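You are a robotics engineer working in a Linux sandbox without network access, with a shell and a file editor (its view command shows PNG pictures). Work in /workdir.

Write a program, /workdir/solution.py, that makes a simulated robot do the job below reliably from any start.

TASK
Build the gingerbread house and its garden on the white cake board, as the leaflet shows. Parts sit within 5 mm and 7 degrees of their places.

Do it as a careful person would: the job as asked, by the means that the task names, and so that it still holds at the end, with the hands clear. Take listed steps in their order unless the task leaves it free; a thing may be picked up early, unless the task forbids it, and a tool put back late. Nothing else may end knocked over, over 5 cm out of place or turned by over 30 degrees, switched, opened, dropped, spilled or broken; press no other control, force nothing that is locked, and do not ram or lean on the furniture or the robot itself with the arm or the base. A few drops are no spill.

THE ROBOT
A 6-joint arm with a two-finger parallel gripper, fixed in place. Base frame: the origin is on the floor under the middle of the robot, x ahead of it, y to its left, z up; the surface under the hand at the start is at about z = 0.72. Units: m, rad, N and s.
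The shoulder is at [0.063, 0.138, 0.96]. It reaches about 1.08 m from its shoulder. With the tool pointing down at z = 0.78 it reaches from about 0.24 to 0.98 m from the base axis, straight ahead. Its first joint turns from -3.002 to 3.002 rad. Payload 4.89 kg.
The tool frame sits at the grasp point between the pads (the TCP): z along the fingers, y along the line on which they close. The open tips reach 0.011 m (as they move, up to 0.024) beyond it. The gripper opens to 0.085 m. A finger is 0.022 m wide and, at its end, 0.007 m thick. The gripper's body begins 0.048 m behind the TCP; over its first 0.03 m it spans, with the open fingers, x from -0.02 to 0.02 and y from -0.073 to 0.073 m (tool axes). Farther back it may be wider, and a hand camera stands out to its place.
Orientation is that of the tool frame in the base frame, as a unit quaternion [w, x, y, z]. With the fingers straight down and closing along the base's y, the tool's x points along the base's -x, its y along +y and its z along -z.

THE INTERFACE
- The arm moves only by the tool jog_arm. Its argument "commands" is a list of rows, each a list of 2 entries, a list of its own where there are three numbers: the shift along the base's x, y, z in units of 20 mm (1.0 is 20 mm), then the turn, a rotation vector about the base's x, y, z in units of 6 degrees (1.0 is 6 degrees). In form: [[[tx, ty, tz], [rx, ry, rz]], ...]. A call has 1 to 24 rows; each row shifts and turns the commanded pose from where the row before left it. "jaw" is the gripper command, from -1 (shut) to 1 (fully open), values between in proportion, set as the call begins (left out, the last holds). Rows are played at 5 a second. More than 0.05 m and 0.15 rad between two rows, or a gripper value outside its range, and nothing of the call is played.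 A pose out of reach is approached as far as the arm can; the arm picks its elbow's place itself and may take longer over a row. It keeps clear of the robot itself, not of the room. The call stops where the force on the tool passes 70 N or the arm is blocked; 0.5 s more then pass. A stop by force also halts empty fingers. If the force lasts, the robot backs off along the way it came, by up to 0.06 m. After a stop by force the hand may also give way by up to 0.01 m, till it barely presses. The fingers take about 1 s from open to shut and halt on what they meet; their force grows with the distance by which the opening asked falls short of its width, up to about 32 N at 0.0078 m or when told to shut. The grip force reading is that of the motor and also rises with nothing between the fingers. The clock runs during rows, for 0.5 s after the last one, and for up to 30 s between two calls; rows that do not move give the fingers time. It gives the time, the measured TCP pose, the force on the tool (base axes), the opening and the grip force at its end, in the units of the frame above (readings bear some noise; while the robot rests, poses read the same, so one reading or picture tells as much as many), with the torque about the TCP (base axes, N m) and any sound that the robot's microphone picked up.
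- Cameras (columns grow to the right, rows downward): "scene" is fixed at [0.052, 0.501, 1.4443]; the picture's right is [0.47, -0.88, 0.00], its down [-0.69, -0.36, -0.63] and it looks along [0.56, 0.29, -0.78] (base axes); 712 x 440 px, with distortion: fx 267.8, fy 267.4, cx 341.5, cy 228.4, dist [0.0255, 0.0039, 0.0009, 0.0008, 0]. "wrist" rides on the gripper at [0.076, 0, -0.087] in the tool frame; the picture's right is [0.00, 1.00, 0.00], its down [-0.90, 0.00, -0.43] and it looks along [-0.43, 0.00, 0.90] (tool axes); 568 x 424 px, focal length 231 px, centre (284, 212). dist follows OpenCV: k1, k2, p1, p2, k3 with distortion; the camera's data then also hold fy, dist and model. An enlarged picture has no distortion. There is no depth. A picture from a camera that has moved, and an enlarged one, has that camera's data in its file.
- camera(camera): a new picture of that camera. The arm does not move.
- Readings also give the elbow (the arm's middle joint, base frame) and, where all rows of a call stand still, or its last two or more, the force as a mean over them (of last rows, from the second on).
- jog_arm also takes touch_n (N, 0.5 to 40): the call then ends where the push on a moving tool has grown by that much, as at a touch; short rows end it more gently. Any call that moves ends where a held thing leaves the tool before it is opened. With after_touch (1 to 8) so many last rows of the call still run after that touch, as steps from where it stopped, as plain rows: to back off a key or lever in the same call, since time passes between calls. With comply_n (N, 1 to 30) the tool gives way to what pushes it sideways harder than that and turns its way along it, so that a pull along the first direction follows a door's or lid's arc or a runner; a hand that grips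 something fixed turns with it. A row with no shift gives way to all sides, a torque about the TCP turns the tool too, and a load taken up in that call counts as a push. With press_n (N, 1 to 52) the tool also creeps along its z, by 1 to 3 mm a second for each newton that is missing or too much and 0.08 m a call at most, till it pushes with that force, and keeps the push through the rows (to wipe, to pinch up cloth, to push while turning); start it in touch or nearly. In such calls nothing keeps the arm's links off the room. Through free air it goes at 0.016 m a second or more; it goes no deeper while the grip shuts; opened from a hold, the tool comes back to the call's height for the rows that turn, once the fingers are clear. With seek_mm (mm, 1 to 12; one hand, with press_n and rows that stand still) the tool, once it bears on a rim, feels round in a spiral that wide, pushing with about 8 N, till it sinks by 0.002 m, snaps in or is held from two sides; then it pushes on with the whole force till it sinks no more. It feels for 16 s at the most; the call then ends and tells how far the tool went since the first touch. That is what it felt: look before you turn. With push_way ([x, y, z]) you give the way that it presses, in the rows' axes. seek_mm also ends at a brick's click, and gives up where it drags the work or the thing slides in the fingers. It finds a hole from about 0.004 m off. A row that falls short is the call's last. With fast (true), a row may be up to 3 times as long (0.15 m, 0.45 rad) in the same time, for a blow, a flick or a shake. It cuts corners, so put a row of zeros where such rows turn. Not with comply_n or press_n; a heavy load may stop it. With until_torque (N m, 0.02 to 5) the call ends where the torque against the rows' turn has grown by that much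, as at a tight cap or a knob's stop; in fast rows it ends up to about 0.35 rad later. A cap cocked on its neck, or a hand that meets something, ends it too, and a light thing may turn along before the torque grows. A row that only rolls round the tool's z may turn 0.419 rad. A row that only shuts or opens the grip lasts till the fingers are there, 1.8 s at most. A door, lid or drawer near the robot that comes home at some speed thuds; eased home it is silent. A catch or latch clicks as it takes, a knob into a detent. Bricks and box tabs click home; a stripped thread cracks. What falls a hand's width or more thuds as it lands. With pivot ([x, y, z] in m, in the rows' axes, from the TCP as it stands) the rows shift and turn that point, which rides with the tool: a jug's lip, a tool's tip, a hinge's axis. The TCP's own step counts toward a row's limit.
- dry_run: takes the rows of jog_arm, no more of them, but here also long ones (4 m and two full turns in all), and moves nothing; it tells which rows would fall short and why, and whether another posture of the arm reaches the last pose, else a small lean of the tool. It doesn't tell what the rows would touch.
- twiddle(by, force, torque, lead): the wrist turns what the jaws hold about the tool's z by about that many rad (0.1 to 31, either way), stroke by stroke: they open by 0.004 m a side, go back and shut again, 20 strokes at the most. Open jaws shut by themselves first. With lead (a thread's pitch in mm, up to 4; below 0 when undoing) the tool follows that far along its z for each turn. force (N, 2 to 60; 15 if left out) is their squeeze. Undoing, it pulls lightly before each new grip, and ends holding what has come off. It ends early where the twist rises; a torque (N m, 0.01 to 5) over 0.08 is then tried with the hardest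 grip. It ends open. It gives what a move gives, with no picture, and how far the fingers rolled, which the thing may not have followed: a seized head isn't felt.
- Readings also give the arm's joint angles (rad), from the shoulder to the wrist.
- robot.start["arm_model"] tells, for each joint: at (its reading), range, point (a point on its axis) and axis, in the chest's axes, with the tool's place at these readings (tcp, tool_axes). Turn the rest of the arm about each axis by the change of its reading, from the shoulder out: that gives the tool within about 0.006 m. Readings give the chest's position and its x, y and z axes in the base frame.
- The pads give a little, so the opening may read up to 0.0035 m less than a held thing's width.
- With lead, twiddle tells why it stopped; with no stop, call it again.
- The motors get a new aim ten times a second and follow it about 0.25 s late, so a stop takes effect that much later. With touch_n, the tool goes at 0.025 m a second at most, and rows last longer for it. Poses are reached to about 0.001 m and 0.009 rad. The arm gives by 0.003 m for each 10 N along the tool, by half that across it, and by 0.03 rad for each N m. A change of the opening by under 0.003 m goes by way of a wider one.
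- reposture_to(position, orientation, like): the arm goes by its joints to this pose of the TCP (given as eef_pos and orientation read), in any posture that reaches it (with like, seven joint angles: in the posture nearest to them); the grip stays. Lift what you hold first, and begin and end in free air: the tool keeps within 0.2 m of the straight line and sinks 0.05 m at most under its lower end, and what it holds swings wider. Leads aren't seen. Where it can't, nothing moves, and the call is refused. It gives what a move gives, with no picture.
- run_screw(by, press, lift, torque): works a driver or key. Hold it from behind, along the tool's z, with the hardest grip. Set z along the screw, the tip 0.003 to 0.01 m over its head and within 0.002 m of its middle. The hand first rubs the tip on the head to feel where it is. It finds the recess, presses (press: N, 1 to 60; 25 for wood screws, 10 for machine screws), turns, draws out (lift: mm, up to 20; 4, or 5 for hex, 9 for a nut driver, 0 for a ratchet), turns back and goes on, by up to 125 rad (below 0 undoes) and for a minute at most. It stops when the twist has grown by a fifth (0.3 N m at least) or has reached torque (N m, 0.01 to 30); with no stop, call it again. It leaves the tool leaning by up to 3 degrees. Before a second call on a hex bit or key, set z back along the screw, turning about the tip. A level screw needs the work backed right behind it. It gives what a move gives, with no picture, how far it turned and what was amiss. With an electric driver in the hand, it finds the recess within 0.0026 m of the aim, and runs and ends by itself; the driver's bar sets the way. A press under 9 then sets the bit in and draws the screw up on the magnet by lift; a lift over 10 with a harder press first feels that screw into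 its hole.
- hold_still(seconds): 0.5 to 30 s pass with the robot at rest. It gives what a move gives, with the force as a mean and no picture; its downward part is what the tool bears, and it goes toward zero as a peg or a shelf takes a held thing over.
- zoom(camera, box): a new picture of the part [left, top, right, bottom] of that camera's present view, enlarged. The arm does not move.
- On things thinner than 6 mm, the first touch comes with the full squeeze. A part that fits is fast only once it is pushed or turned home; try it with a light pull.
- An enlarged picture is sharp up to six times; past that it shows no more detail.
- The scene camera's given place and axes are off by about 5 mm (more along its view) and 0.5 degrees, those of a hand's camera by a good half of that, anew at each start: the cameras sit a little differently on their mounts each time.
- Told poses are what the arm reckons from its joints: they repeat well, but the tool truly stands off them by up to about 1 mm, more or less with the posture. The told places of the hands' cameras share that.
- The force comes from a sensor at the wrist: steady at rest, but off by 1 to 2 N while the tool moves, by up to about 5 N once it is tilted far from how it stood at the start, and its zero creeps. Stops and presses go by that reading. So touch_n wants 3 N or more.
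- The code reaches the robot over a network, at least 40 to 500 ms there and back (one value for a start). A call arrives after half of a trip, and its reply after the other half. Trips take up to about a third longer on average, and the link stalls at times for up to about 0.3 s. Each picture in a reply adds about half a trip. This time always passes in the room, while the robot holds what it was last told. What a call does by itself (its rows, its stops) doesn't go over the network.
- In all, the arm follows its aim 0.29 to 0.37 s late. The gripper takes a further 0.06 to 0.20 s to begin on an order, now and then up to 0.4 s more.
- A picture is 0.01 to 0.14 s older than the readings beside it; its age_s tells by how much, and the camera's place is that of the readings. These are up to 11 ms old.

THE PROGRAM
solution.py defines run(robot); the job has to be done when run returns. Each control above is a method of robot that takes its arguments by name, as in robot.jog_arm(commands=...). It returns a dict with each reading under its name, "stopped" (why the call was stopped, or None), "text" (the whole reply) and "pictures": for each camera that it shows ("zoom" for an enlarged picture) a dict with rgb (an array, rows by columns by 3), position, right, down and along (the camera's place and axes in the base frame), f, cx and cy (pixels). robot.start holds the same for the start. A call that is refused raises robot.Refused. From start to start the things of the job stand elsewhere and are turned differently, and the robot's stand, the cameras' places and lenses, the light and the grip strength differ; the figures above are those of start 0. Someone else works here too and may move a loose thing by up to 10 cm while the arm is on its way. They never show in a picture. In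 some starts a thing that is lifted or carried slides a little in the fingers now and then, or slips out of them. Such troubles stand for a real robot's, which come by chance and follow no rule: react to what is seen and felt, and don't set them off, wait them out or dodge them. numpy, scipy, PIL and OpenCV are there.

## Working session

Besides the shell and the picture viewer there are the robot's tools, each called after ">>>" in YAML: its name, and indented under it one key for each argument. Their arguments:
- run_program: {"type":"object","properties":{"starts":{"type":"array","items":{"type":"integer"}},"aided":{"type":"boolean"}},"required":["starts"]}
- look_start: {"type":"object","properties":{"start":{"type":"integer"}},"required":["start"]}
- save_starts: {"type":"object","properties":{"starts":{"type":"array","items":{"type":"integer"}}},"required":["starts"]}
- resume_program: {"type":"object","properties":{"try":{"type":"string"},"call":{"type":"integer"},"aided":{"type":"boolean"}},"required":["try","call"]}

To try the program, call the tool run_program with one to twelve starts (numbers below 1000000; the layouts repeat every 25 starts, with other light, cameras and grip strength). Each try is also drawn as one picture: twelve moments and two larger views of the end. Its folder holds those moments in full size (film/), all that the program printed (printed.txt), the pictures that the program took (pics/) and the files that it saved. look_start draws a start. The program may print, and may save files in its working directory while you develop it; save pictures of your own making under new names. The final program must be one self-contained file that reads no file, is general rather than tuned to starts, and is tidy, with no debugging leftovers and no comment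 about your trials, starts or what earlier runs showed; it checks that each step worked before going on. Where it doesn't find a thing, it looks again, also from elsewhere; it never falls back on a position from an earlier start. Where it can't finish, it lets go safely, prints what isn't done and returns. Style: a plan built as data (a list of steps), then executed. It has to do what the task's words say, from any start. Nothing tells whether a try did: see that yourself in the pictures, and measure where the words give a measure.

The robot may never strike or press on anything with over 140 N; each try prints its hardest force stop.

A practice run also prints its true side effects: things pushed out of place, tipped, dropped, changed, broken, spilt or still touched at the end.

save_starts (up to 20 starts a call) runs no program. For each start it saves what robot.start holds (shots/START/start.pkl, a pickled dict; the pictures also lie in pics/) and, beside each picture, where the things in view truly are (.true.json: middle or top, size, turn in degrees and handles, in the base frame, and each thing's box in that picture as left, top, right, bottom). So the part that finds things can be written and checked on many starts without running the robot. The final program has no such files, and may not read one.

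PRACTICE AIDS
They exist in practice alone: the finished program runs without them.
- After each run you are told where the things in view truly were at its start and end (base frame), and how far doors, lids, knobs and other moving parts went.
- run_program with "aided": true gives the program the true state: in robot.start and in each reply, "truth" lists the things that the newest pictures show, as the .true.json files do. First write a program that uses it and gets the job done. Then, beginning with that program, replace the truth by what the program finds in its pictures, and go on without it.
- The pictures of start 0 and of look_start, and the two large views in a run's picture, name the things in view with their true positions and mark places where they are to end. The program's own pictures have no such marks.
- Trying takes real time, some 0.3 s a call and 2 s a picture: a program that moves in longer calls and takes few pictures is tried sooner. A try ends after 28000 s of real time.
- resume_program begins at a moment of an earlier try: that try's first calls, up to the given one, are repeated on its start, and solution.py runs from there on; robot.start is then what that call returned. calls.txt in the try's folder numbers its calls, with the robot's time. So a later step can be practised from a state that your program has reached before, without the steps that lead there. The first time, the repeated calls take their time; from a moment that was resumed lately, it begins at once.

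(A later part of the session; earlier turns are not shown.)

```bash
cd /workdir; cat src/e_scene.py src/f_find.py
```

```text
# ---------------------------------------------------------------- what stands on the table

TABLE_TOP = 0.72


@dataclass(eq=False)
class Thing:
    shape: Shape
    pose: np.ndarray
    state: str = "loose"    # or "placed", "broken"

    @property
    def middle(self):
        return carry(self.pose, self.shape.body)

    @property
    def corners(self):
        return carry(self.pose, self.shape.corners)

    @property
    def upright(self):
        return self.pose[2, 2] > 0.9

    def gaps_to(self, other):
        return cKDTree(carry(other.pose, other.shape.cloud)).query(carry(self.pose, self.shape.sketch))[0]

    def squared(self):
        """The same thing; a round one that lies is spun so that its y is level."""
        if self.shape.round and not self.upright:
            self.pose = self.pose @ turn(0, 0, heading(self.pose[2, :2]))
        return self


def slab_gaps(thing, points):
    """How far points are from the box round a thing's first solid."""
    corners = thing.shape.solids[0].points
    beyond = abs(carry(inverse(thing.pose), points) - thing.shape.body) - np.ptp(corners, axis=0) / 2
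    return np.linalg.norm(np.maximum(beyond, 0), axis=-1) + np.minimum(beyond.max(-1), 0)


class Scene:
    """The table's height, the wall at its end, the boards and the leaflet (furniture), and the parts.

    Things that have not been found yet may stand up to clutter above the table.
    """

    def __init__(self):
        self.top, self.clutter, self.wall, self.furniture, self.parts = TABLE_TOP, LEAFLET.high, None, {}, []

    @property
    def board(self):
        return self.furniture[BOARD].pose

    @property
    def table(self):
        """A pose on the table under the cake board, with x along the row of boards and y away from the robot."""
        ahead = heading(self.board[:3, 3] - AXIS)
        if MAT in self.furniture:
            ahead += wrapped(4 * (heading(self.furniture[MAT].pose[:3, 1]) - ahead)) / 4
        return shift(*self.board[:2, 3], self.top) @ turn(0, 0, ahead - np.pi / 2)

    def missing(self, shape):
        return KIT[shape] - sum(part.shape is shape for part in self.parts)

    def loose(self, shape):
        return [part for part in self.parts if part.shape is shape and part.state == "loose"]

    def admits(self, thing):
        """Whether such a part is missing, and no other is known to be where it is."""
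        return self.missing(thing.shape) and all((thing.gaps_to(part) < 4 * MM).mean() < 0.25 for part in self.parts)

    def move_board(self, pose):
        for part in self.parts:
            if part.state == "placed":
                part.pose = pose @ inverse(self.board) @ part.pose
        self.furniture[BOARD] = Thing(BOARD, pose)

    def ground(self, points):
        """The height above the table of the surface under each point."""
        heights = np.zeros(np.shape(points)[:-1])
        for shape, thing in self.furniture.items():
            if shape is not LEAFLET:
                size = np.ptp(shape.solids[0].points, axis=0)
                over = (abs(carry(inverse(thing.pose), points)[..., :2]) < size[:2] / 2).all(-1)
                heights = np.where(over, size[2], heights)
        return heights

    def hidden(self, view, but=None):
        """A mask of what the hand, the leaflet and the known parts cover; for one part, of what may mask it."""
        front, alike, margin = view.blank(), view.blank(), np.ones((5, 5), np.uint8)
        for thing in (thing for thing in self.parts if thing is not but):
            outline = view.silhouette(thing.shape.solids, thing.pose)
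            front |= outline & in_front(view, thing, but) if but and outline.any() else outline
            if but and thing.shape.colour == but.shape.colour:
                alike |= outline
        mask = cv2.dilate(front, margin) * COVERED | cv2.dilate(alike, margin) * ALIKE | view.hand
        leaflet = self.furniture.get(LEAFLET)
        if leaflet and not (but and carry(inverse(leaflet.pose), but.middle)[1] < 0):
            mask |= view.silhouette(LEAFLET.solids, leaflet.pose)
        return mask


def in_front(view, thing, other):
    """A mask that holds the pixels at which a thing is nearer to the camera than another."""
    own, others = (carry(inverse(view.pose) @ each.pose, each.shape.cloud) for each in (thing, other))
    pixels, mask = view.pixels(own), view.blank()
    beside = cKDTree(view.pixels(others)).query(pixels, 8)[1]
    radius = int(2.5 * MM * view.scale(thing.middle)) + 1
    for pixel in np.clip(pixels[own[:, 2] < others[beside, 2].min(1) + 2 * MM], -4000, 4000).astype(int):
        cv2.circle(mask, tuple(pixel), radius, 1, -1)
    return mask


class Obstacles:
    """Measures how much room the robot has among the things of a scene."""

    def __init__(self, scene, but=None):
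        self.scene = scene
        clouds = [carry(part.pose, part.shape.cloud) for part in scene.parts if part is not but]
        clouds += [carry(thing.pose, cloud) for thing in scene.furniture.values() for cloud in thing.shape.clouds[1:]]
        self.tree = cKDTree(np.vstack(clouds + [np.zeros((1, 3))]))

    def gaps(self, points, limit=0.1):
        gaps = self.tree.query(points, distance_upper_bound=limit)[0]
        gaps = np.minimum(gaps, points[:, 2] - self.scene.top)
        for thing in self.scene.furniture.values():
            gaps = np.minimum(gaps, slab_gaps(thing, points) - (8 * MM if thing.shape is LEAFLET else 0))
        if self.scene.wall is not None:
            gaps = np.minimum(gaps, -carry(inverse(self.scene.wall), points)[:, 0] - 5 * MM)
        return gaps

    def masked(self, thing, eye):
        """How much of a thing other things hide from an eye, from 0 to 1."""
        points = carry(thing.pose, thing.shape.sketch[:24])
        points = points[self.gaps(points, 0.01) > 3 * MM]
        rays = points[:, None] + unit(eye - points)[:, None] * np.arange(0.005, 0.15, 0.004)[:, None]
        return (self.gaps(rays.reshape(-1, 3), 0.01) < 2.5 * MM).reshape(rays.shape[:2]).any(1).sum() / max(len(points), 1)

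    def room(self, tool, opening, load=None, floor=0.0):
        """The least gap round the robot at a pose, with a load (points in the tool's frame); -1 out of reach.

        All that is lower than floor above the table counts as taken.
        """
        joints = joints_for(tool)
        if joints is None:
            return -1.0
        hand, chain = hand_balls(round(opening, 3)), skeleton(joints)[1]
        if load is not None:
            hand = np.vstack([hand, np.c_[load, np.zeros(len(load))]])
        centres, small = carry(tool, hand[:, :3]), hand[:, 3] < 15 * MM
        forearm = np.linspace(chain[1], chain[2], 9)
        links = np.vstack([forearm, np.linspace(chain[2], chain[3], 4), np.linspace(chain[3], chain[4], 3)])
        itself = np.linalg.norm(centres[~small, None] - forearm, axis=2).min(1) - hand[~small, 3] - 0.045
        column = np.linalg.norm(np.vstack([centres, chain[3:]])[:, :2] - AXIS[:2], axis=1) - 0.2
        return min((self.gaps(centres[small], 0.04) - hand[small, 3]).min(), itself.min(), column.min(),
                   (self.gaps(centres[~small]) - hand[~small, 3]).min(), self.gaps(links).min() - 0.06,
                   (centres[:, 2] - hand[:, 3]).min() - self.scene.top - max(floor, self.scene.clutter))

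    def clear(self, poses, opening, load=None, margin=0.0, floor=0.0):
        return all(self.room(pose, opening, load, floor) > margin for pose in poses[::5] + poses)

    def lift_to_clear(self, shape, pose):
        """How far a part has to be raised from a pose to stand free of everything."""
        points = carry(pose, shape.cloud)
        lifts = np.arange(0.15, -MM, -MM)
        return next((lift for lift in lifts if self.gaps(points + lift * UP, 0.01).min() < 1.5 * MM), 0.0)

    def route(self, start, end, opening, load=None):
        """Poses that lead from start to end well clear of everything, over the top if need be; or None."""
        low = min(self.room(start, opening, load), self.room(end, opening, load), 0.014) - 2 * MM
        near = np.linalg.norm(step_between(start, end) / slack_of(130, 40)) < 1
        if near and low > 4 * MM and self.clear(line(start, end, 0.01), opening, load, low):
            return line(start, end, 0.025)
        for height in np.arange(0.12, 0.42, 0.03):
            up, over = (raised(pose, self.scene.top + height) for pose in (start, end))
            if (self.clear(sweep(up, over, 0.015, 0.08), opening, load, 0.012, 0.07)
                    and self.clear(line(start, up, 0.01) + line(over, end, 0.01), opening, load, min(low, 4 * MM))):
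                return ((line(start, up, 0.025) if up is not start else []) + sweep(up, over)
                        + (line(over, end, 0.025) if over is not end else []))
        return None


def raised(pose, height):
    """The pose lifted to a height, and drawn in as far as the arm's reach then demands."""
    if pose[2, 3] >= height:
        return pose
    inward = -level(heading(pose[:3, 3] - AXIS))
    options = [moved(pose, (height - pose[2, 3]) * UP + 0.02 * k * inward) for k in range(12)]
    return next((option for option in options if joints_for(option) is not None), options[0])


# ---------------------------------------------------------------- searching pictures for things

class Field:
    """How strongly pictures show a colour at the points over a level patch of the table."""

    def __init__(self, views, colour, patch, half, step, hidden=None, ground=None):
        self.step, self.layers, self.slices = step, {}, {}
        self.unknown = {"pale": 0.5, "white": 0.5, "dark": 0.1}.get(colour, 0.2)
        self.size = tuple(int(2 * length / step) + 1 for length in half)
        self.corner = patch @ shift(-half[0], -half[1], 0)
        self.images = {}
        for view in views:
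            scale = view.scale(view.on_plane(view.size / 2, patch[2, 3]))
            weight = 1 - (hidden[view] if hidden else view.hand).astype(np.float32)
            image = np.dstack([view.shows(colour, scale) * weight, weight]) * np.float32(scale * MM)
            self.images[view] = cv2.GaussianBlur(image, (0, 0), max(0.4 * step * scale, 0.3))
        cells = np.stack(np.meshgrid(*map(np.arange, self.size), [0]), -1)[:, :, 0]
        self.places = carry(self.corner, cells * step)
        self.floors = np.round(ground(self.places) / step).astype(int) if ground else np.zeros(cells.shape[:2], int)

    def slice(self, height):
        if height not in self.slices:
            total = np.zeros(self.size[::-1] + (2,), np.float32)
            for view, image in self.images.items():
                local = inverse(view.pose) @ self.corner
                lens = np.array([[view.f, 0, view.centre[0] - 0.5], [0, view.f, view.centre[1] - 0.5], [0, 0, 1]])
                plane = np.c_[local[:3, :2] * self.step, local[:3, 3] + local[:3, 2] * height * self.step]
                total += cv2.warpPerspective(image, lens @ plane, self.size, flags=cv2.INTER_LINEAR | cv2.WARP_INVERSE_MAP)
            self.slices[height] = (total[..., 0] + 0.05 * self.unknown) / (total[..., 1] + 0.05)
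        return self.slices[height]

    def layer(self, height):
        """The values so many steps above the ground."""
        if height not in self.layers:
            self.layers[height] = sum(self.slice(height + floor) * (self.floors == floor)
                                      for floor in np.unique(self.floors)).astype(np.float32)
        return self.layers[height]

    def scan(self, inside, outside, yaws, count=1, allowed=True, apart=0.012):
        """The best level poses for a pattern of points that should show the colour and points that should not."""
        points = np.vstack([inside, outside])
        weights = np.r_[np.full(len(inside), 1 / len(inside)), np.full(len(outside), -1 / len(outside))]
        pad = int(np.linalg.norm(points[:, :2], axis=1).max() / self.step) + 2
        heights = np.round(points[:, 2] / self.step).astype(int)
        layers = {k: np.pad(self.layer(k), pad, constant_values=self.unknown) for k in set(heights)}
        wide, deep = self.size
        best, best_yaw = np.full((deep, wide), -1, np.float32), np.zeros((deep, wide), np.float32)
        for yaw in yaws:
            cells = np.round(carry(turn(0, 0, yaw), points)[:, :2] / self.step).astype(int) + pad
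            total = np.zeros((deep, wide), np.float32)
            for (i, j), k, weight in zip(cells, heights, weights):
                cv2.scaleAdd(layers[k][j:j + deep, i:i + wide], weight, total, total)
            best_yaw[total > best] = yaw
            best = np.maximum(best, total)
        best = np.where(allowed, best, -1).astype(np.float32)
        rows, columns = np.nonzero(best == cv2.dilate(best, np.ones((2 * int(apart / self.step) + 1,) * 2, np.uint8)))
        peaks = [(rows[k], columns[k]) for k in np.argsort(-best[rows, columns])[:count]]
        return [(best[j, i], self.corner @ shift(*self.step * np.array([i, j, self.floors[j, i]])) @ turn(0, 0, best_yaw[j, i]))
                for j, i in peaks]


def along(outline, gap, z=0.0):
    """Points all round an outline (mm), in metres."""
    sides = zip(outline, np.roll(outline, -1, 0))
    points = np.vstack([np.linspace(a, b, int(np.linalg.norm(b - a) / gap) + 1, endpoint=False) for a, b in sides])
    return np.c_[points, np.full(len(points), z)] * MM


def patch_at(point, z):
    return shift(point[0], point[1], z)


def find_board(views, near, span, yaws):
    """The cake board by the pattern of its slots, within span of a point of its top; or None."""
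    field = Field(views, "dark", patch_at(near, near[2]), (span + 0.17, span + 0.17), 3 * MM)
    slots = np.vstack([along(inset(slot, 3.3), 12) for slot in SLOTS])
    plain = np.vstack([along(inset(slot, -6), 16) for slot in SLOTS] + [along(inset(BOARD_EDGE, 8), 30)])
    plain = plain[cKDTree(slots).query(plain)[0] > 8 * MM]
    allowed = np.linalg.norm(field.places - near, axis=2) < span
    fits = [fit_board(pose, views, slack_of(5, (1, 1, 3)), (3, 3, 1.5, 0.7))
            for score, pose in field.scan(scattered(slots, 50), scattered(plain, 70), yaws, 3, allowed) if score > 0.15]
    return max((found for found in fits if found.good(0.55, 40)), key=lambda found: found.count, default=None)


def white_of(board, views):
    spots = carry(board, along(inset(BOARD_EDGE, 9), 10))
    tints = [tint_of(view.read(cv2.blur(view.rgb, (5, 5)), view.project(spots)[None])[0][
                         view.at(view.hand, view.project(spots)) == 0]) for view in views]
    return np.median(np.vstack(tints), axis=0)


def calibrate(lens, sightings):
    """Sets the camera's seat so that all views agree on the board; returns its pose. sightings: view -> board's pose."""
    marks = [m for view, pose in sightings.items() for m in board_marks(view, pose, 2.5, view.hand)]
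    first, units = next(iter(sightings.values())), slack_of(3, 0.3)

    def misfits(steps):
        lens.seat = nudged(np.eye(4), steps[:6] * units)
        board = nudged(first, steps[6:] * units)
        return np.concatenate([0.15 * m.weights * m.errors(board) for m in marks] + [0.3 * steps[:6], steps[9:11]])

    steps = least_squares(misfits, np.zeros(12)).x
    steps = least_squares(misfits, steps, loss="soft_l1", f_scale=0.1).x
    misfits(steps)
    return nudged(first, steps[6:] * units)


def find_tray(shape, scene, views, hidden):
    """A parts board by its outline and by the dark grooves between its rails; or None."""
    patch = patch_at(scene.board[:3, 3], scene.top + TRAY_THICK)
    grooves = down_the_middle(GROOVES[shape], 12) + RAIL_HIGH / 2 * UP
    ridges = np.vstack([grooves + (0, side, 0) for side in (-8 * MM, 8 * MM)]) + RAIL_HIGH / 2 * UP
    yaws = [quarter * np.pi / 2 + lean * DEG for quarter in range(4) for lean in (-2, 0, 2)]
    best, most = None, 0.03
    for colour in ("mat",) if shape is MAT else ("white", "pale"):
        field = Field(views, colour, patch, (0.7, 0.7), 6 * MM, hidden)
        free = (np.linalg.norm(field.places - patch[:3, 3], axis=2) < 0.5) & (scene.ground(field.places) == 0)
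        for _, pose in field.scan(*(along(inset(TRAY_EDGE, by), 20) for by in (7, -8)), np.arange(0, np.pi, 3 * DEG), 4, free, 0.05):
            dark = Field(views, "dark", pose, (0.23, 0.23), 2 * MM, hidden)
            away = np.linalg.norm(dark.places - pose[:3, 3], axis=2)
            for score, pose in [peak for span in (0.012, 0.09) for peak in dark.scan(grooves, ridges, yaws, 1, away < span)]:
                found = fit_shape(shape, pose, views, slack_of((10, 10, 0.3), (0.1, 0.1, 3)), (14, 8, 4, 2), hidden)
                if found.good(0.35, 60) and score * found.share > most:
                    best, most = Thing(shape, found.pose), score * found.share
    return best


def landmarks(first, second):
    """The points in space at which two views show the same mark."""
    sift, found = cv2.SIFT_create(contrastThreshold=0.02), []
    for view in (first, second):
        grey = np.clip(view.rgb.mean(2) * 110 / np.median(view.rgb[view.hand == 0]), 0, 255).astype(np.uint8)
        found.append(sift.detectAndCompute(grey, 1 - view.hand))
    pairs = cv2.BFMatcher(crossCheck=True).match(found[0][1], found[1][1])
    pixels = np.array([(found[0][0][pair.queryIdx].pt, found[1][0][pair.trainIdx].pt) for pair in pairs]) + 0.25
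    a, b = first.rays(pixels[:, 0]), second.rays(pixels[:, 1])
    between, normal = second.pose[:3, 3] - first.pose[:3, 3], np.cross(a, b)
    depth = (np.cross(between, b) * normal).sum(1) / (normal ** 2).sum(1)
    return (first.pose[:3, 3] + depth[:, None] * a)[(abs(unit(normal) @ between) < 3 * MM) & (depth > 0)]


def find_leaflet(scene, views):
    """The leaflet by its print: the only marks that lie in a leaning plane behind the cake board."""
    patch = patch_at(scene.board[:3, 3], scene.top) @ turn(0, 0, heading(scene.board[:3, 3] - AXIS) - np.pi / 2)
    points = carry(inverse(patch), np.vstack([landmarks(*pair) for pair in combinations(views, 2)]))
    points = points[(abs(points - (0, 0.35, 0.15)) < (0.5, 0.3, 0.13)).all(1)]
    best, on_it = None, points[:0]
    for yaw in np.arange(-45, 45) * DEG:
        plane = turn(0, 0, yaw) @ turn(-LEAFLET_LEAN, 0, 0)
        depths = points @ plane[:3, 1]
        for near in abs(depths[:, None] - depths[::4]).T < 5 * MM:
            if near.sum() > len(on_it):
                best, on_it = plane, points[near]
    if len(on_it) < 25:
        return None
    local = carry(inverse(best), on_it)
    depth = local[:, 1].mean() + 2 * MM
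    across = np.sort(local[:, 0])
    counts = np.searchsorted(across, across + 0.41) - np.arange(len(across))
    middle = (across[counts.argmax()] + across[counts.argmax() + counts.max() - 1]) / 2
    return Thing(LEAFLET, patch @ best @ shift(middle, depth, depth * np.tan(LEAFLET_LEAN)))


def find_wall(scene, views, hidden):
    """Where the table top ends beyond the pink board, as a pose whose x points into the wall."""
    mat = scene.furniture[MAT].pose
    outward = heading(mat[:3, 3] - scene.board[:3, 3])
    yaw = min((heading(mat[:3, 0]) + k * np.pi / 2 for k in range(4)), key=lambda angle: abs(wrapped(angle - outward)))
    patch = patch_at(mat[:3, 3], scene.top) @ turn(0, 0, yaw)
    field = Field(views, "pale", patch @ shift(0.4, 0, 0), (0.3, 0.3), 4 * MM, hidden)
    beyond = np.array([(x, y, 0) for x in (0.005, 0.012, 0.02) for y in np.linspace(-0.16, 0.16, 17)])
    ahead = carry(inverse(patch), field.places)
    score, pose = field.scan(beyond, beyond * (-1, 1, 1), np.arange(-6, 7) * DEG, 1, (ahead[..., 0] > 0.15) & (abs(ahead[..., 1]) < 0.005))[0]
    return pose if score > 0.04 else None


@lru_cache(maxsize=None)
def pattern(shape, rest):
    """The colour that a resting shape shows from above, points on that part of it, and points in the air round it."""
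    pose = resting(shape, RESTS[shape][rest][0])
    solid = int(shape is CHIMNEY and rest == 0)
    cloud = carry(pose, shape.clouds[solid])
    body = cloud.mean(0) + 0.85 * (cloud - cloud.mean(0))
    planes = ConvexHull(carry(pose, shape.solids[solid].points)).equations
    box = np.stack(np.meshgrid(*[np.arange(a - 0.016, b + 0.017, 3 * MM) for a, b in zip(body.min(0), body.max(0))]), -1)
    box = box.reshape(-1, 3)
    outside = (box @ planes[:, :3].T + planes[:, 3]).max(1)
    abreast = (box[:, 2] > max(cloud[:, 2].min(), 0)) & (box[:, 2] < body[:, 2].max() + (1 if solid else 8) * MM)
    count = 20 if shape.radius < 0.015 or shape is LOLLIPOP else 40
    return shape.solids[solid].colour, scattered(body, count), scattered(box[abreast & (abs(outside - 6 * MM) < 2 * MM)], count)


def with_stick(pose, views, hidden):
    """A lollipop's pose with its ball fitted, and turned to where the pictures show its stick."""
    def marker(view, trial, reach):
        return outline_marks(view, LOLLIPOP.solids[:1], trial, reach, hidden[view])

    about = frame(origin=carry(pose, LOLLIPOP.body))
    ball = carry(fit(pose, views, marker, slack_of(5, 0.01), np.array([5, 2.5, 1]) * MM, about).pose, LOLLIPOP.body)
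    ways = np.array([np.cos(rise) * level(bearing) + np.sin(rise) * UP for rise in np.arange(-32, 21, 4) * DEG
                     for bearing in np.arange(0, 360, 3) * DEG])
    points = ball + ways[:, None] * np.linspace(16, 58, 15)[:, None] * MM
    total, seen = 0, 0
    for view in views:
        width, pixels = view.scale(ball) * MM, view.project(points)
        logs = np.log(cv2.GaussianBlur(view.rgb, (0, 0), max(width, 0.5)) + 5)
        aside = unit(pixels[:, -1:] - pixels[:, :1])[..., ::-1] * [-1, 1] * 5.5 * width
        ridge = np.minimum(*[(view.read(logs, pixels) - view.read(logs, pixels + k * aside))[..., 1:].mean(-1) for k in (-1, 1)])
        shown = (view.at(hidden[view], pixels) == 0) & (np.linalg.norm(pixels - view.project(ball), axis=-1) > 14 * width)
        total, seen = total + (np.clip(ridge, -0.1, 0.3) * shown).sum(1), seen + shown.sum(1)
    return frame(origin=ball) @ swing(UP, -ways[(total / (seen + 10)).argmax()]) @ shift(*-LOLLIPOP.body)


def floor_under(scene, thing):
    """The height below which a standing part is hidden by the rails or the slot that it stands in."""
    ground = scene.ground(thing.middle)
    if ground > TRAY_THICK:
        return scene.top + ground + (MM if thing.upright else -0.01)
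    return scene.top + ground + RAIL_HIGH + 3 * MM if thing.shape.flat and thing.upright else -np.inf


def refit(scene, thing, views, slack, reaches, hidden=None):
    """A fit of the thing's outline to pictures, with its fill."""
    shape, floor = thing.shape, floor_under(scene, thing)
    hidden = hidden or {view: scene.hidden(view, thing) for view in views}
    found = fit_shape(shape, thing.pose, views, slack, reaches, hidden, floor, frame(origin=thing.middle))
    body = carry(found.pose, shape.body + 0.8 * (scattered(shape.clouds[0], 60) - shape.body))
    fills = [np.zeros(0)]
    for view in views:
        pixels = view.project(body[body[:, 2] > floor])
        pixels = pixels[view.at(view.silhouette(shape.solids[1:], found.pose, hidden[view] & COVERED), pixels) == 0]
        if len(pixels):
            colours = view.read(cv2.blur(view.rgb, (3, 3)), pixels[None])[0]
            fills.append(softly(view.lens.kinship(colours, shape.colour) + 0.05, 0.04))
    fills = np.concatenate(fills)
    found.fill = min(fills.sum() / (len(fills) + 2) / (0.7 if shape.flat or shape is ROOF else 0.85), 1)
    return found


def candidates(scene, shape, views, patch, half, step, count):
    """Things of a shape that the pictures may show over a patch, each with its merit."""
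    hidden = {view: scene.hidden(view) for view in views}
    fields = {colour: Field(views, colour, patch, half, step, hidden, scene.ground)
              for colour in {pattern(shape, rest)[0] for rest in range(len(RESTS[shape]))}}
    for rest, (tipped, period) in enumerate(RESTS[shape]):
        colour, inside, outside = pattern(shape, rest)
        field, apart = fields[colour], max(0.012, 0.4 * shape.radius)
        yaws = np.arange(0, period, (7.5 if shape.radius > 0.03 else 15) * DEG) if period and shape is not LOLLIPOP else [0]
        peaks = field.scan(inside, outside, yaws, count, apart=apart)
        for tray in (tray for tray in GROOVES if tray in scene.furniture and shape.flat and rest == 0):
            local = inverse(patch) @ scene.furniture[tray].pose
            grooves = cKDTree(carry(patch @ local, down_the_middle(GROOVES[tray], 3))[:, :2])
            peaks += field.scan(inside, outside, [heading(local[:3, 0])], count, grooves.query(field.places[..., :2])[0] < 5 * MM, apart)
        for score, place in peaks:
            thing = Thing(shape, place @ resting(shape, tipped))
            near = [view for view in views if view.holds(thing.middle)]
            if score > 0.1 and near:
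                if shape is LOLLIPOP:
                    thing.pose = with_stick(thing.pose, near, hidden)
                found = refit(scene, thing, near, slack_of((5, 5, 3), (3, 3, 12)), (5, 4, 2, 1, 0.6), hidden)
                yield found.merit, Thing(shape, found.pose)


def search(scene, views, patch, half, step, least):
    """Adds to the scene those of its missing parts that the pictures surely show over a patch.

    Returns the points at which they may show others, the likeliest first.
    """
    finds = []
    for sure in (0.75, least):
        finds = sorted((find for shape in KIT if scene.missing(shape)
                        for find in candidates(scene, shape, views, patch, half, step, 2 * scene.missing(shape) + 2)),
                       key=lambda find: -find[0] - 2 * find[1].shape.radius)
        for merit, thing in finds:
            if merit > sure and scene.admits(thing):
                scene.parts.append(thing.squared())
    return [thing.middle for merit, thing in finds if merit > 0.3 and scene.admits(thing)]
```

```bash
cd /workdir; cat src/g_look.py src/h_grasp.py
```

```text
# ---------------------------------------------------------------- looking round

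def disc(middle, radius):
    return middle + np.c_[circle(radius, corners=8), np.zeros(8)]


class Surveyor:
    """Moves the hand about and keeps the scene up to date."""

    def __init__(self, robot):
        self.arm, self.scene = Arm(robot), Scene()
        self.fixed_camera, self.sweeps_left = robot.start["pictures"]["scene"], 4

    def travel(self, pose, load=None):
        route = Obstacles(self.scene).route(self.arm.aim, pose, self.arm.opening, load)
        if route is None:
            raise Trouble("no free way")
        if self.arm.follow(route):
            raise Trouble(self.arm.stopped)
        self.arm.trim()

    def look(self, point, radius=None, distance=0.4, bearing=None, dip=60 * DEG, thing=None):
        """A view of a point, enlarged to hold that radius: as nearly from the asked side as room and sight allow."""
        bearing = heading(point - AXIS) if bearing is None else bearing
        obstacles, others, options = Obstacles(self.scene), Obstacles(self.scene, thing), []
        for aside, steeper, farther in product((0, 20, -20, 45, -45, 75, -75, 110, -110), (0, -12, 12, 24), (1, 1.2, 1.5)):
            pose = looking(point, distance * farther, bearing + aside * DEG, dip + steeper * DEG)
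            cost = abs(aside) / 45 + abs(steeper) / 15 + (farther - 1) * 4
            if thing and joints_for(pose) is not None:
                cost += 6 * others.masked(thing, carry(pose, CAMERA[:3, 3]))
                cost += 3 * thing.shape.flat * thing.upright * (1 - abs(level(bearing + aside * DEG) @ thing.pose[:3, 1]))
            options.append((cost, pose))
        for _, pose in sorted(options, key=lambda option: option[0]):
            if (min(obstacles.room(pose, opening, floor=0.05) for opening in (FULL_OPENING, self.arm.opening)) > 0.02
                    and obstacles.route(self.arm.aim, pose, self.arm.opening)):
                self.travel(pose)
                if self.arm.opening < FULL_OPENING - 5 * MM:
                    self.arm.grip(FULL_OPENING)
                if radius is None:
                    return self.arm.picture()
                return self.arm.picture(np.vstack([disc(point, radius), thing.corners if thing else point]))
        raise Trouble("no place to look from")

    def looks(self, *requests):
        """The views for those of the requests (arguments of look) that can be had."""
        views = []
        for request in requests:
            with suppress(Trouble):
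                views.append(self.look(*request))
        return views

    def first_sight_of_board(self):
        """Wide views, beginning where the fixed camera points, until one shows the cake board."""
        eye, along = np.array(self.fixed_camera["position"]), np.array(self.fixed_camera["along"])
        facing = heading(self.arm.pose[:3, 3] - AXIS)
        facing += np.clip(wrapped(heading(eye + along * (TABLE_TOP - eye[2]) / along[2] - AXIS) - facing), -30 * DEG, 30 * DEG)
        for aside, reach in ((0, 0.6), (20, 0.6), (-20, 0.6), (0, 0.75), (45, 0.6), (-35, 0.6), (75, 0.6)):
            point = AXIS + reach * level(facing + aside * DEG) + (TABLE_TOP + BOARD_THICK) * UP
            views = self.looks((point, None, 0.55, None, 65 * DEG))
            found = views and find_board(views, point, 0.5, np.arange(0, 360, 4) * DEG)
            if found:
                return found.pose
        raise Trouble("the cake board is not in sight")

    def survey(self):
        """Finds the cake board, calibrates the camera on it, and finds the furniture and the parts."""
        scene, lens = self.scene, self.arm.lens
        scene.move_board(self.first_sight_of_board())
        middle = scene.board[:3, 3]
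        ahead = heading(middle - AXIS)
        behind = frame(origin=middle) @ turn(0, 0, ahead - np.pi / 2)
        wide = self.looks(*[(carry(behind, (x, 0.16, 0)), None, 0.61, ahead, 52 * DEG) for x in (-0.2, 0, 0.2)])
        scene.move_board(fit_board(scene.board, wide, slack_of(5, (0.1, 0.1, 3)), (3, 1.5, 1)).pose)
        self.furnish(wide)
        scene.clutter = TRAY_THICK + GABLE.high + 0.01
        close = self.looks(*[(middle, 0.14, 0.28, ahead + aside * DEG, dip * DEG)
                             for aside, dip in ((60, 50), (30, 80), (0, 48), (-30, 80), (-60, 50))])
        sightings = {view: self.sight_board(view) for view in close}
        sightings = {view: found.pose for view, found in sightings.items() if found}
        if len(sightings) < 3:
            raise Trouble("the cake board does not show well enough")
        board = calibrate(lens, sightings)
        scene.move_board(frame(origin=board[:3, 3]) @ turn(0, 0, heading(board[:3, 0])))
        scene.top = board[2, 3] - BOARD_THICK
        self.furnish(wide)
        for x, bearing in ((-0.25, 10), (0.25, -10), (0, 0)):
            if len(scene.furniture) < 4 or scene.wall is None:
                wide += self.looks((carry(behind, (x, 0.05, 0)), 0.33, 0.52, ahead + bearing * DEG, 65 * DEG))
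                self.furnish(wide)
        self.find_parts()
        scene.clutter = 0.0

    def sight_board(self, view):
        """The cake board in one view, even if it has been moved; or None."""
        hidden = {view: self.scene.hidden(view)}
        found = fit_board(self.scene.board, [view], slack_of(4, (0.3, 0.3, 1)), (5, 3, 1.5, 0.7), hidden)
        if found.good(0.55, 25):
            return found
        return find_board([view], self.scene.board[:3, 3], 0.13, np.arange(0, 360, 3) * DEG)

    def furnish(self, views):
        """Finds the leaflet, the two parts boards and the wall in wide views."""
        scene = self.scene
        self.arm.lens.white = white_of(scene.board, views)
        scene.furniture = {BOARD: scene.furniture[BOARD]}
        hidden = {view: view.silhouette(BOARD.solids, scene.board, view.hand.copy()) for view in views}
        for shape in (LEAFLET, MAT, RACK):
            thing = find_leaflet(scene, views) if shape is LEAFLET else find_tray(shape, scene, views, hidden)
            if thing:
                scene.furniture[shape] = thing
                for view in views:
                    view.silhouette(shape.solids, thing.pose, hidden[view])
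        scene.wall = find_wall(scene, views, hidden) if MAT in scene.furniture else None

    def find_parts(self):
        scene, table = self.scene, self.scene.table
        ahead = heading(table[:3, 1])
        stations = [(-0.3, 0.0, 25, 52), (-0.3, 0.0, -12, 50), (0.0, -0.06, 0, 68), (0.25, -0.04, -10, 62),
                    (0.42, -0.04, -35, 62), (0.44, 0.2, -20, 56), (0.2, 0.2, 5, 60)]
        views = self.looks(*[(carry(table, (x, y, 0.02)), 0.2, 0.43, ahead + aside * DEG, dip * DEG) for x, y, aside, dip in stations])
        self.hunt(search(scene, views, table @ shift(0.05, 0.07, 0), (0.6, 0.36), 3 * MM, 0.6), KIT)

    def hunt(self, leads, shapes):
        """Looks closely at the leads, and then all over the table, till no part of those shapes is missing."""
        scene, tried = self.scene, []
        table = carry(scene.table, [(x, y, 0) for y in (-0.12, 0.06, 0.24) for x in (0.48, 0.3, 0.12, -0.06, -0.24, -0.42)])
        queue = [(point, 0.08) for point in leads[:6]] + [(point, 0.14) for point in table if self.sweeps_left > 0]
        while queue and any(scene.missing(shape) for shape in shapes):
            point, radius = queue.pop(0)
            self.sweeps_left -= (radius > 0.1) / len(table)
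            if radius < 0.1 and any(np.linalg.norm(point - other) < 0.03 for other in tried):
                continue
            tried += [point] * (radius < 0.1)
            queue = [(lead, 0.08) for lead in self.search_round(point, radius)[:2] if len(tried) < 14] + queue

    def search_round(self, point, radius):
        """Looks at a spot from two sides for missing parts; returns the doubtful finds."""
        point, ahead = np.r_[point[:2], self.scene.top + 0.02], heading(point - AXIS)
        views = self.looks(*[(point, radius, 0.16 + 1.2 * radius, ahead + aside * DEG, 55 * DEG) for aside in (30, -30)])
        return search(self.scene, views, patch_at(point, self.scene.top), (radius + 0.08,) * 2, 2.5 * MM, 0.52)

    def sight(self, thing, slack, least):
        """Looks at a part from one side, if need be from two more; returns the best fit."""
        ahead, fits = heading(thing.middle - AXIS), []
        for aside, dip in ((0, 50), (55, 62), (-55, 62)):
            view = self.look(thing.middle, thing.shape.radius + 0.035, 0.19 + thing.shape.radius / 2,
                             ahead + aside * DEG, dip * DEG, thing)
            fits.append(refit(self.scene, thing, [view], slack, (5, 3, 1.5, 0.6)))
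            if fits[-1].merit > least or fits[-1].sought > 20 and fits[-1].fill < 0.3:
                break
        return max(fits, key=lambda found: found.merit + 0.1 * found.fill), view


# ---------------------------------------------------------------- choosing grasps

@dataclass(eq=False)
class Pinch:
    """Where the pads may bear on a part (mm)."""
    spots: list             # points midway between the pads that they should cover
    ways: list              # the directions along which they may close
    width: float
    shut: float             # the opening asked for: a light grip, as biscuits snap, but one that the fingers are sure of
    open: float             # the opening to come and go with
    floor: float = -99      # the fingertips stay above this height of the part
    play: float = 0.7       # degrees by which the part may sit askew between the pads
    cost: float = 0

    def __post_init__(self):
        self.spots, self.floor = np.array(self.spots, float) * MM, self.floor * MM
        self.width, self.shut, self.open = self.width * MM, self.shut * MM, self.open * MM
        self.axes = [frame(np.column_stack([np.cross(way, down), way, down])) @ turn(0, angle, 0)
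                     for way in self.ways for down in [unit(np.cross(way, np.cross(way, UP)))]
                     for angle in np.arange(-180, 180, 10) * DEG]


ACROSS_X, ACROSS_Y = ([level(angle), -level(angle)] for angle in (0, np.pi / 2))
CORNERWISE = [level(angle * DEG) for angle in (40, 140, 220, 320)]
ALL_ROUND = [level(angle) for angle in np.arange(0, 360, 15) * DEG]


def by_the_faces(shape, depth):
    low = shape.high / MM - depth
    return Pinch([(x, 0, low + z) for x in (-6, 0, 6) for z in (3, 8, 13)], ACROSS_Y, 6, 4.55, 12)


PINCHES = {
    GABLE: [by_the_faces(GABLE, 40)], WALL: [by_the_faces(WALL, 22)], FENCE: [by_the_faces(FENCE, 20)],
    FOOT: [by_the_faces(FOOT, 30)], TIP: [by_the_faces(TIP, 18)],
    ROOF: [Pinch([(0, 0, z) for z in range(10, 17)], ALL_ROUND, 17.6, 15, 30, floor=7.5, play=2)],
    CHIMNEY: [Pinch([(x, 0, z) for x in (-5, 0, 5) for z in (22, 27, 32)], ACROSS_Y, 22.4, 20.2, 34),
              Pinch([(0, y, z) for y in (-3, 0, 3) for z in (22, 27, 32)], ACROSS_X, 33.9, 31.7, 46, cost=0.3),
              Pinch([(0, 0, z) for z in (22, 27, 32)], CORNERWISE, 40.2, 37.7, 52, play=6, cost=4)],
    LOLLIPOP: [Pinch(np.vstack([np.eye(3), -np.eye(3)]) * 2.5 + BALL_AT * UP, ALL_ROUND, 21.8, 19, 32, play=4)],
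    **{shape: [Pinch([(0, 0, z) for z in range(7, 13)], ALL_ROUND, 17.6, 15, 28, play=2)] for shape in GUMDROPS.values()},
}


@dataclass
class Transfer:
    """A way to take a part from where it is to a goal."""
    pinch: Pinch
    hold: np.ndarray        # the tool's pose in the part's frame
    goal: np.ndarray        # the part's pose at the end
    cost: float


AWKWARD = 3.3       # the cost of a transfer above which a stop on the way is considered
PAD_PLACES = np.array([(aside, 0, depth) for aside in np.arange(-9, 10, 1.5) for depth in np.arange(0, 17, 0.75)]) * MM


def pads_on(pinch, axes, poses, obstacles):
    """The hold with those axes that covers the spots best, the fingertips staying free at all of the part's poses."""
    reach, middle = tip_reach(pinch.width), pinch.spots.mean(0)
    spots = (pinch.spots - middle) @ axes[:3, :3] - PAD_PLACES[:, None]
    cover = np.clip(np.minimum(11 * MM - abs(spots[..., 0]), -spots[..., 2]) / (2.5 * MM), 0, 1).mean(1)
    costs = 4 * (1 - cover) + 12 * abs(PAD_PLACES[:, 0]) + 8 * PAD_PLACES[:, 2]
    tips = np.array([(x * 11 * MM, side * y, 0) for x in (-1, 0, 1) for side in (-1, 1)
                     for y in (pinch.width / 2, pinch.open / 2 + 7 * MM)])
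    tips = middle + (PAD_PLACES[:, None] + tips) @ axes[:3, :3].T
    gaps = np.min([obstacles.gaps(carry(pose, tips).reshape(-1, 3), 0.01).reshape(len(tips), -1).min(1) for pose in poses], 0)
    costs = costs + 150 * np.maximum(3 * MM - gaps, 0)
    costs[(gaps < 1.3 * MM) | (tips[..., 2].min(1) < pinch.floor) | (cover < 0.5)] = np.inf
    best = costs.argmin()
    return frame(axes[:3, :3], middle + axes[:3, :3] @ (PAD_PLACES[best] - reach * UP)), costs[best]


def stand_off(shape, transfer):
    """How far the tool draws back along its z to have the fingertips well clear of the part."""
    corners = carry(inverse(transfer.hold), shape.cloud)
    between = corners[(abs(corners[:, 0]) < 0.02) & (abs(corners[:, 1]) < transfer.pinch.open / 2 + 0.015)]
    return tip_reach(transfer.pinch.width) - between[:, 2].min() + 0.012


def strain(tool):
    """A cost for leaning the tool and for coming near the arm's limits; inf out of reach."""
    lean = angle_between(tool[:3, 2], -UP)
    joints = joints_for(tool) if lean < 72 * DEG else None
    if joints is None:
        return np.inf
    margin = np.minimum(joints - JOINT_RANGE[:, 0], JOINT_RANGE[:, 1] - joints)
    return (lean / (45 * DEG)) ** 2 + 3 * np.maximum(0.35 - margin, 0).sum() + 0.04 * abs(joints[5])


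def ranked_grasps(thing, goal, obstacles):
    """The grasps (cost, pinch, axes, goal as spun) that may serve at both ends, by a rough cost."""
    shape, options, tolls = thing.shape, [], {}

    def toll(tool, pinch):
        key = (pinch, *np.round(tool[:3].ravel(), 4))
        if key not in tolls:
            tolls[key] = strain(tool)
            if tolls[key] < np.inf:
                tolls[key] += 200 * max(-obstacles.room(tool, pinch.open), 0)
        return tolls[key]

    ends = [goal @ spin for spin in spins(shape)]
    for pinch in PINCHES[shape]:
        for axes in pinch.axes:
            rough = frame(axes[:3, :3], pinch.spots.mean(0) - tip_reach(pinch.width) * axes[:3, 2])
            tool, blind = thing.pose @ rough, max(goal[2, :3] @ axes[:3, 0], 0)
            if abs(tool[2, 1]) < 0.45 and toll(tool, pinch) < np.inf:
                cost = toll(tool, pinch) + 6 * tool[2, 1] ** 2 + pinch.cost + (3 if shape is LOLLIPOP else 0.3) * blind
                options += [(cost + toll(end @ rough, pinch), pinch, axes, end) for end in ends]
    return sorted((option for option in options if option[0] < np.inf), key=lambda option: option[0])


def best_transfer(scene, thing, goal, patience=120):
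    """The cheapest way to take a part to a goal in one grasp, or None."""
    shape, everything, others = thing.shape, Obstacles(scene), Obstacles(scene, thing)
    lifts = [others.lift_to_clear(shape, pose) + 0.03 for pose in (thing.pose, goal)]
    best, hopeless = None, set()
    for cost, pinch, axes, end in ranked_grasps(thing, goal, others):
        sites = [(pinch, *np.round((pose @ axes)[:3].ravel(), 4)) for pose in (thing.pose, end)]
        if patience <= 0 or best and cost >= best.cost:
            break
        if hopeless.intersection(sites):
            continue
        patience -= 4 if best else 1
        hold, fit_cost = pads_on(pinch, axes, (thing.pose, end), others)
        if fit_cost == np.inf:
            hopeless.update(site for site, pose in zip(sites, (thing.pose, end))
                            if pads_on(pinch, axes, (pose,), others)[1] == np.inf)
            continue
        transfer = Transfer(pinch, hold, end, cost + fit_cost)
        back = shift(0, 0, -stand_off(shape, transfer))
        for site, pose, lift, obstacles in zip(sites, (thing.pose, end), lifts, (everything, others)):
            tool = pose @ hold
            room = min([obstacles.room(step, pinch.open) for step in [tool] + line(tool, tool @ back, 0.012)]
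                       + [others.room(step, pinch.width) for step in line(tool, moved(tool, lift * UP), 0.015)])
            if room < 0.8 * MM:
                hopeless.add(site)
                break
            transfer.cost += 100 * max(3 * MM - room, 0) + 30 * max(0.016 - obstacles.room(tool @ back, pinch.open), 0)
        else:
            best = transfer if best is None or transfer.cost < best.cost else best
    return best


def parking_places(scene, thing, rest):
    """Poses in which a part could rest so on the pink board, with room all round; the handiest first."""
    if MAT not in scene.furniture:
        return []
    shape, mat, obstacles = thing.shape, scene.furniture[MAT].pose, Obstacles(scene, thing)
    tipped, period = RESTS[shape][rest]
    places = []
    for yaw in np.arange(0, period, 45 * DEG) if period else [0]:
        lying = turn(0, 0, yaw) @ resting(shape, tipped)
        points, options = carry(lying, shape.sketch[:50]), []
        for x, y in product(np.arange(-0.09, 0.091, 0.02), np.arange(-0.1, 0.061, 0.02)):
            if (abs(points[:, :2] + (x, y)) < (0.125, 0.135)).all():
                gap = obstacles.tree.query(carry(mat, points + (x, y, 0)), distance_upper_bound=0.06)[0].min()
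                options += [(min(gap, 0.06) - 0.05 * np.hypot(x + 0.02, y + 0.03), mat @ shift(x, y, 0) @ lying)] * bool(gap > 0.012)
        places += sorted(options, key=lambda option: -option[0])[:1]
    return [pose for _, pose in sorted(places, key=lambda place: -place[0])]


def next_transfer(scene, thing, goal, stops=2):
    """The first transfer on a way to the goal with at most so many stops on the pink board; or None.

    Its cost is that of the worst transfer on the way; a stop is made only where going direct is awkward.
    """
    best, start = best_transfer(scene, thing, goal, 150 if stops else 50), thing.pose
    for further in range(stops):
        for place in (place for rest in range(len(RESTS[thing.shape])) for place in parking_places(scene, thing, rest)):
            if best and best.cost < AWKWARD or best and further:
                return best
            first = best_transfer(scene, thing, place, 50)
            if first:
                thing.pose = place
                onward = next_transfer(scene, thing.squared(), goal, further)
                thing.pose = start
                if onward:
                    first.cost = max(first.cost - first.pinch.cost, onward.cost) + 0.6
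                    best = first if best is None or first.cost < best.cost else best
    return best
```

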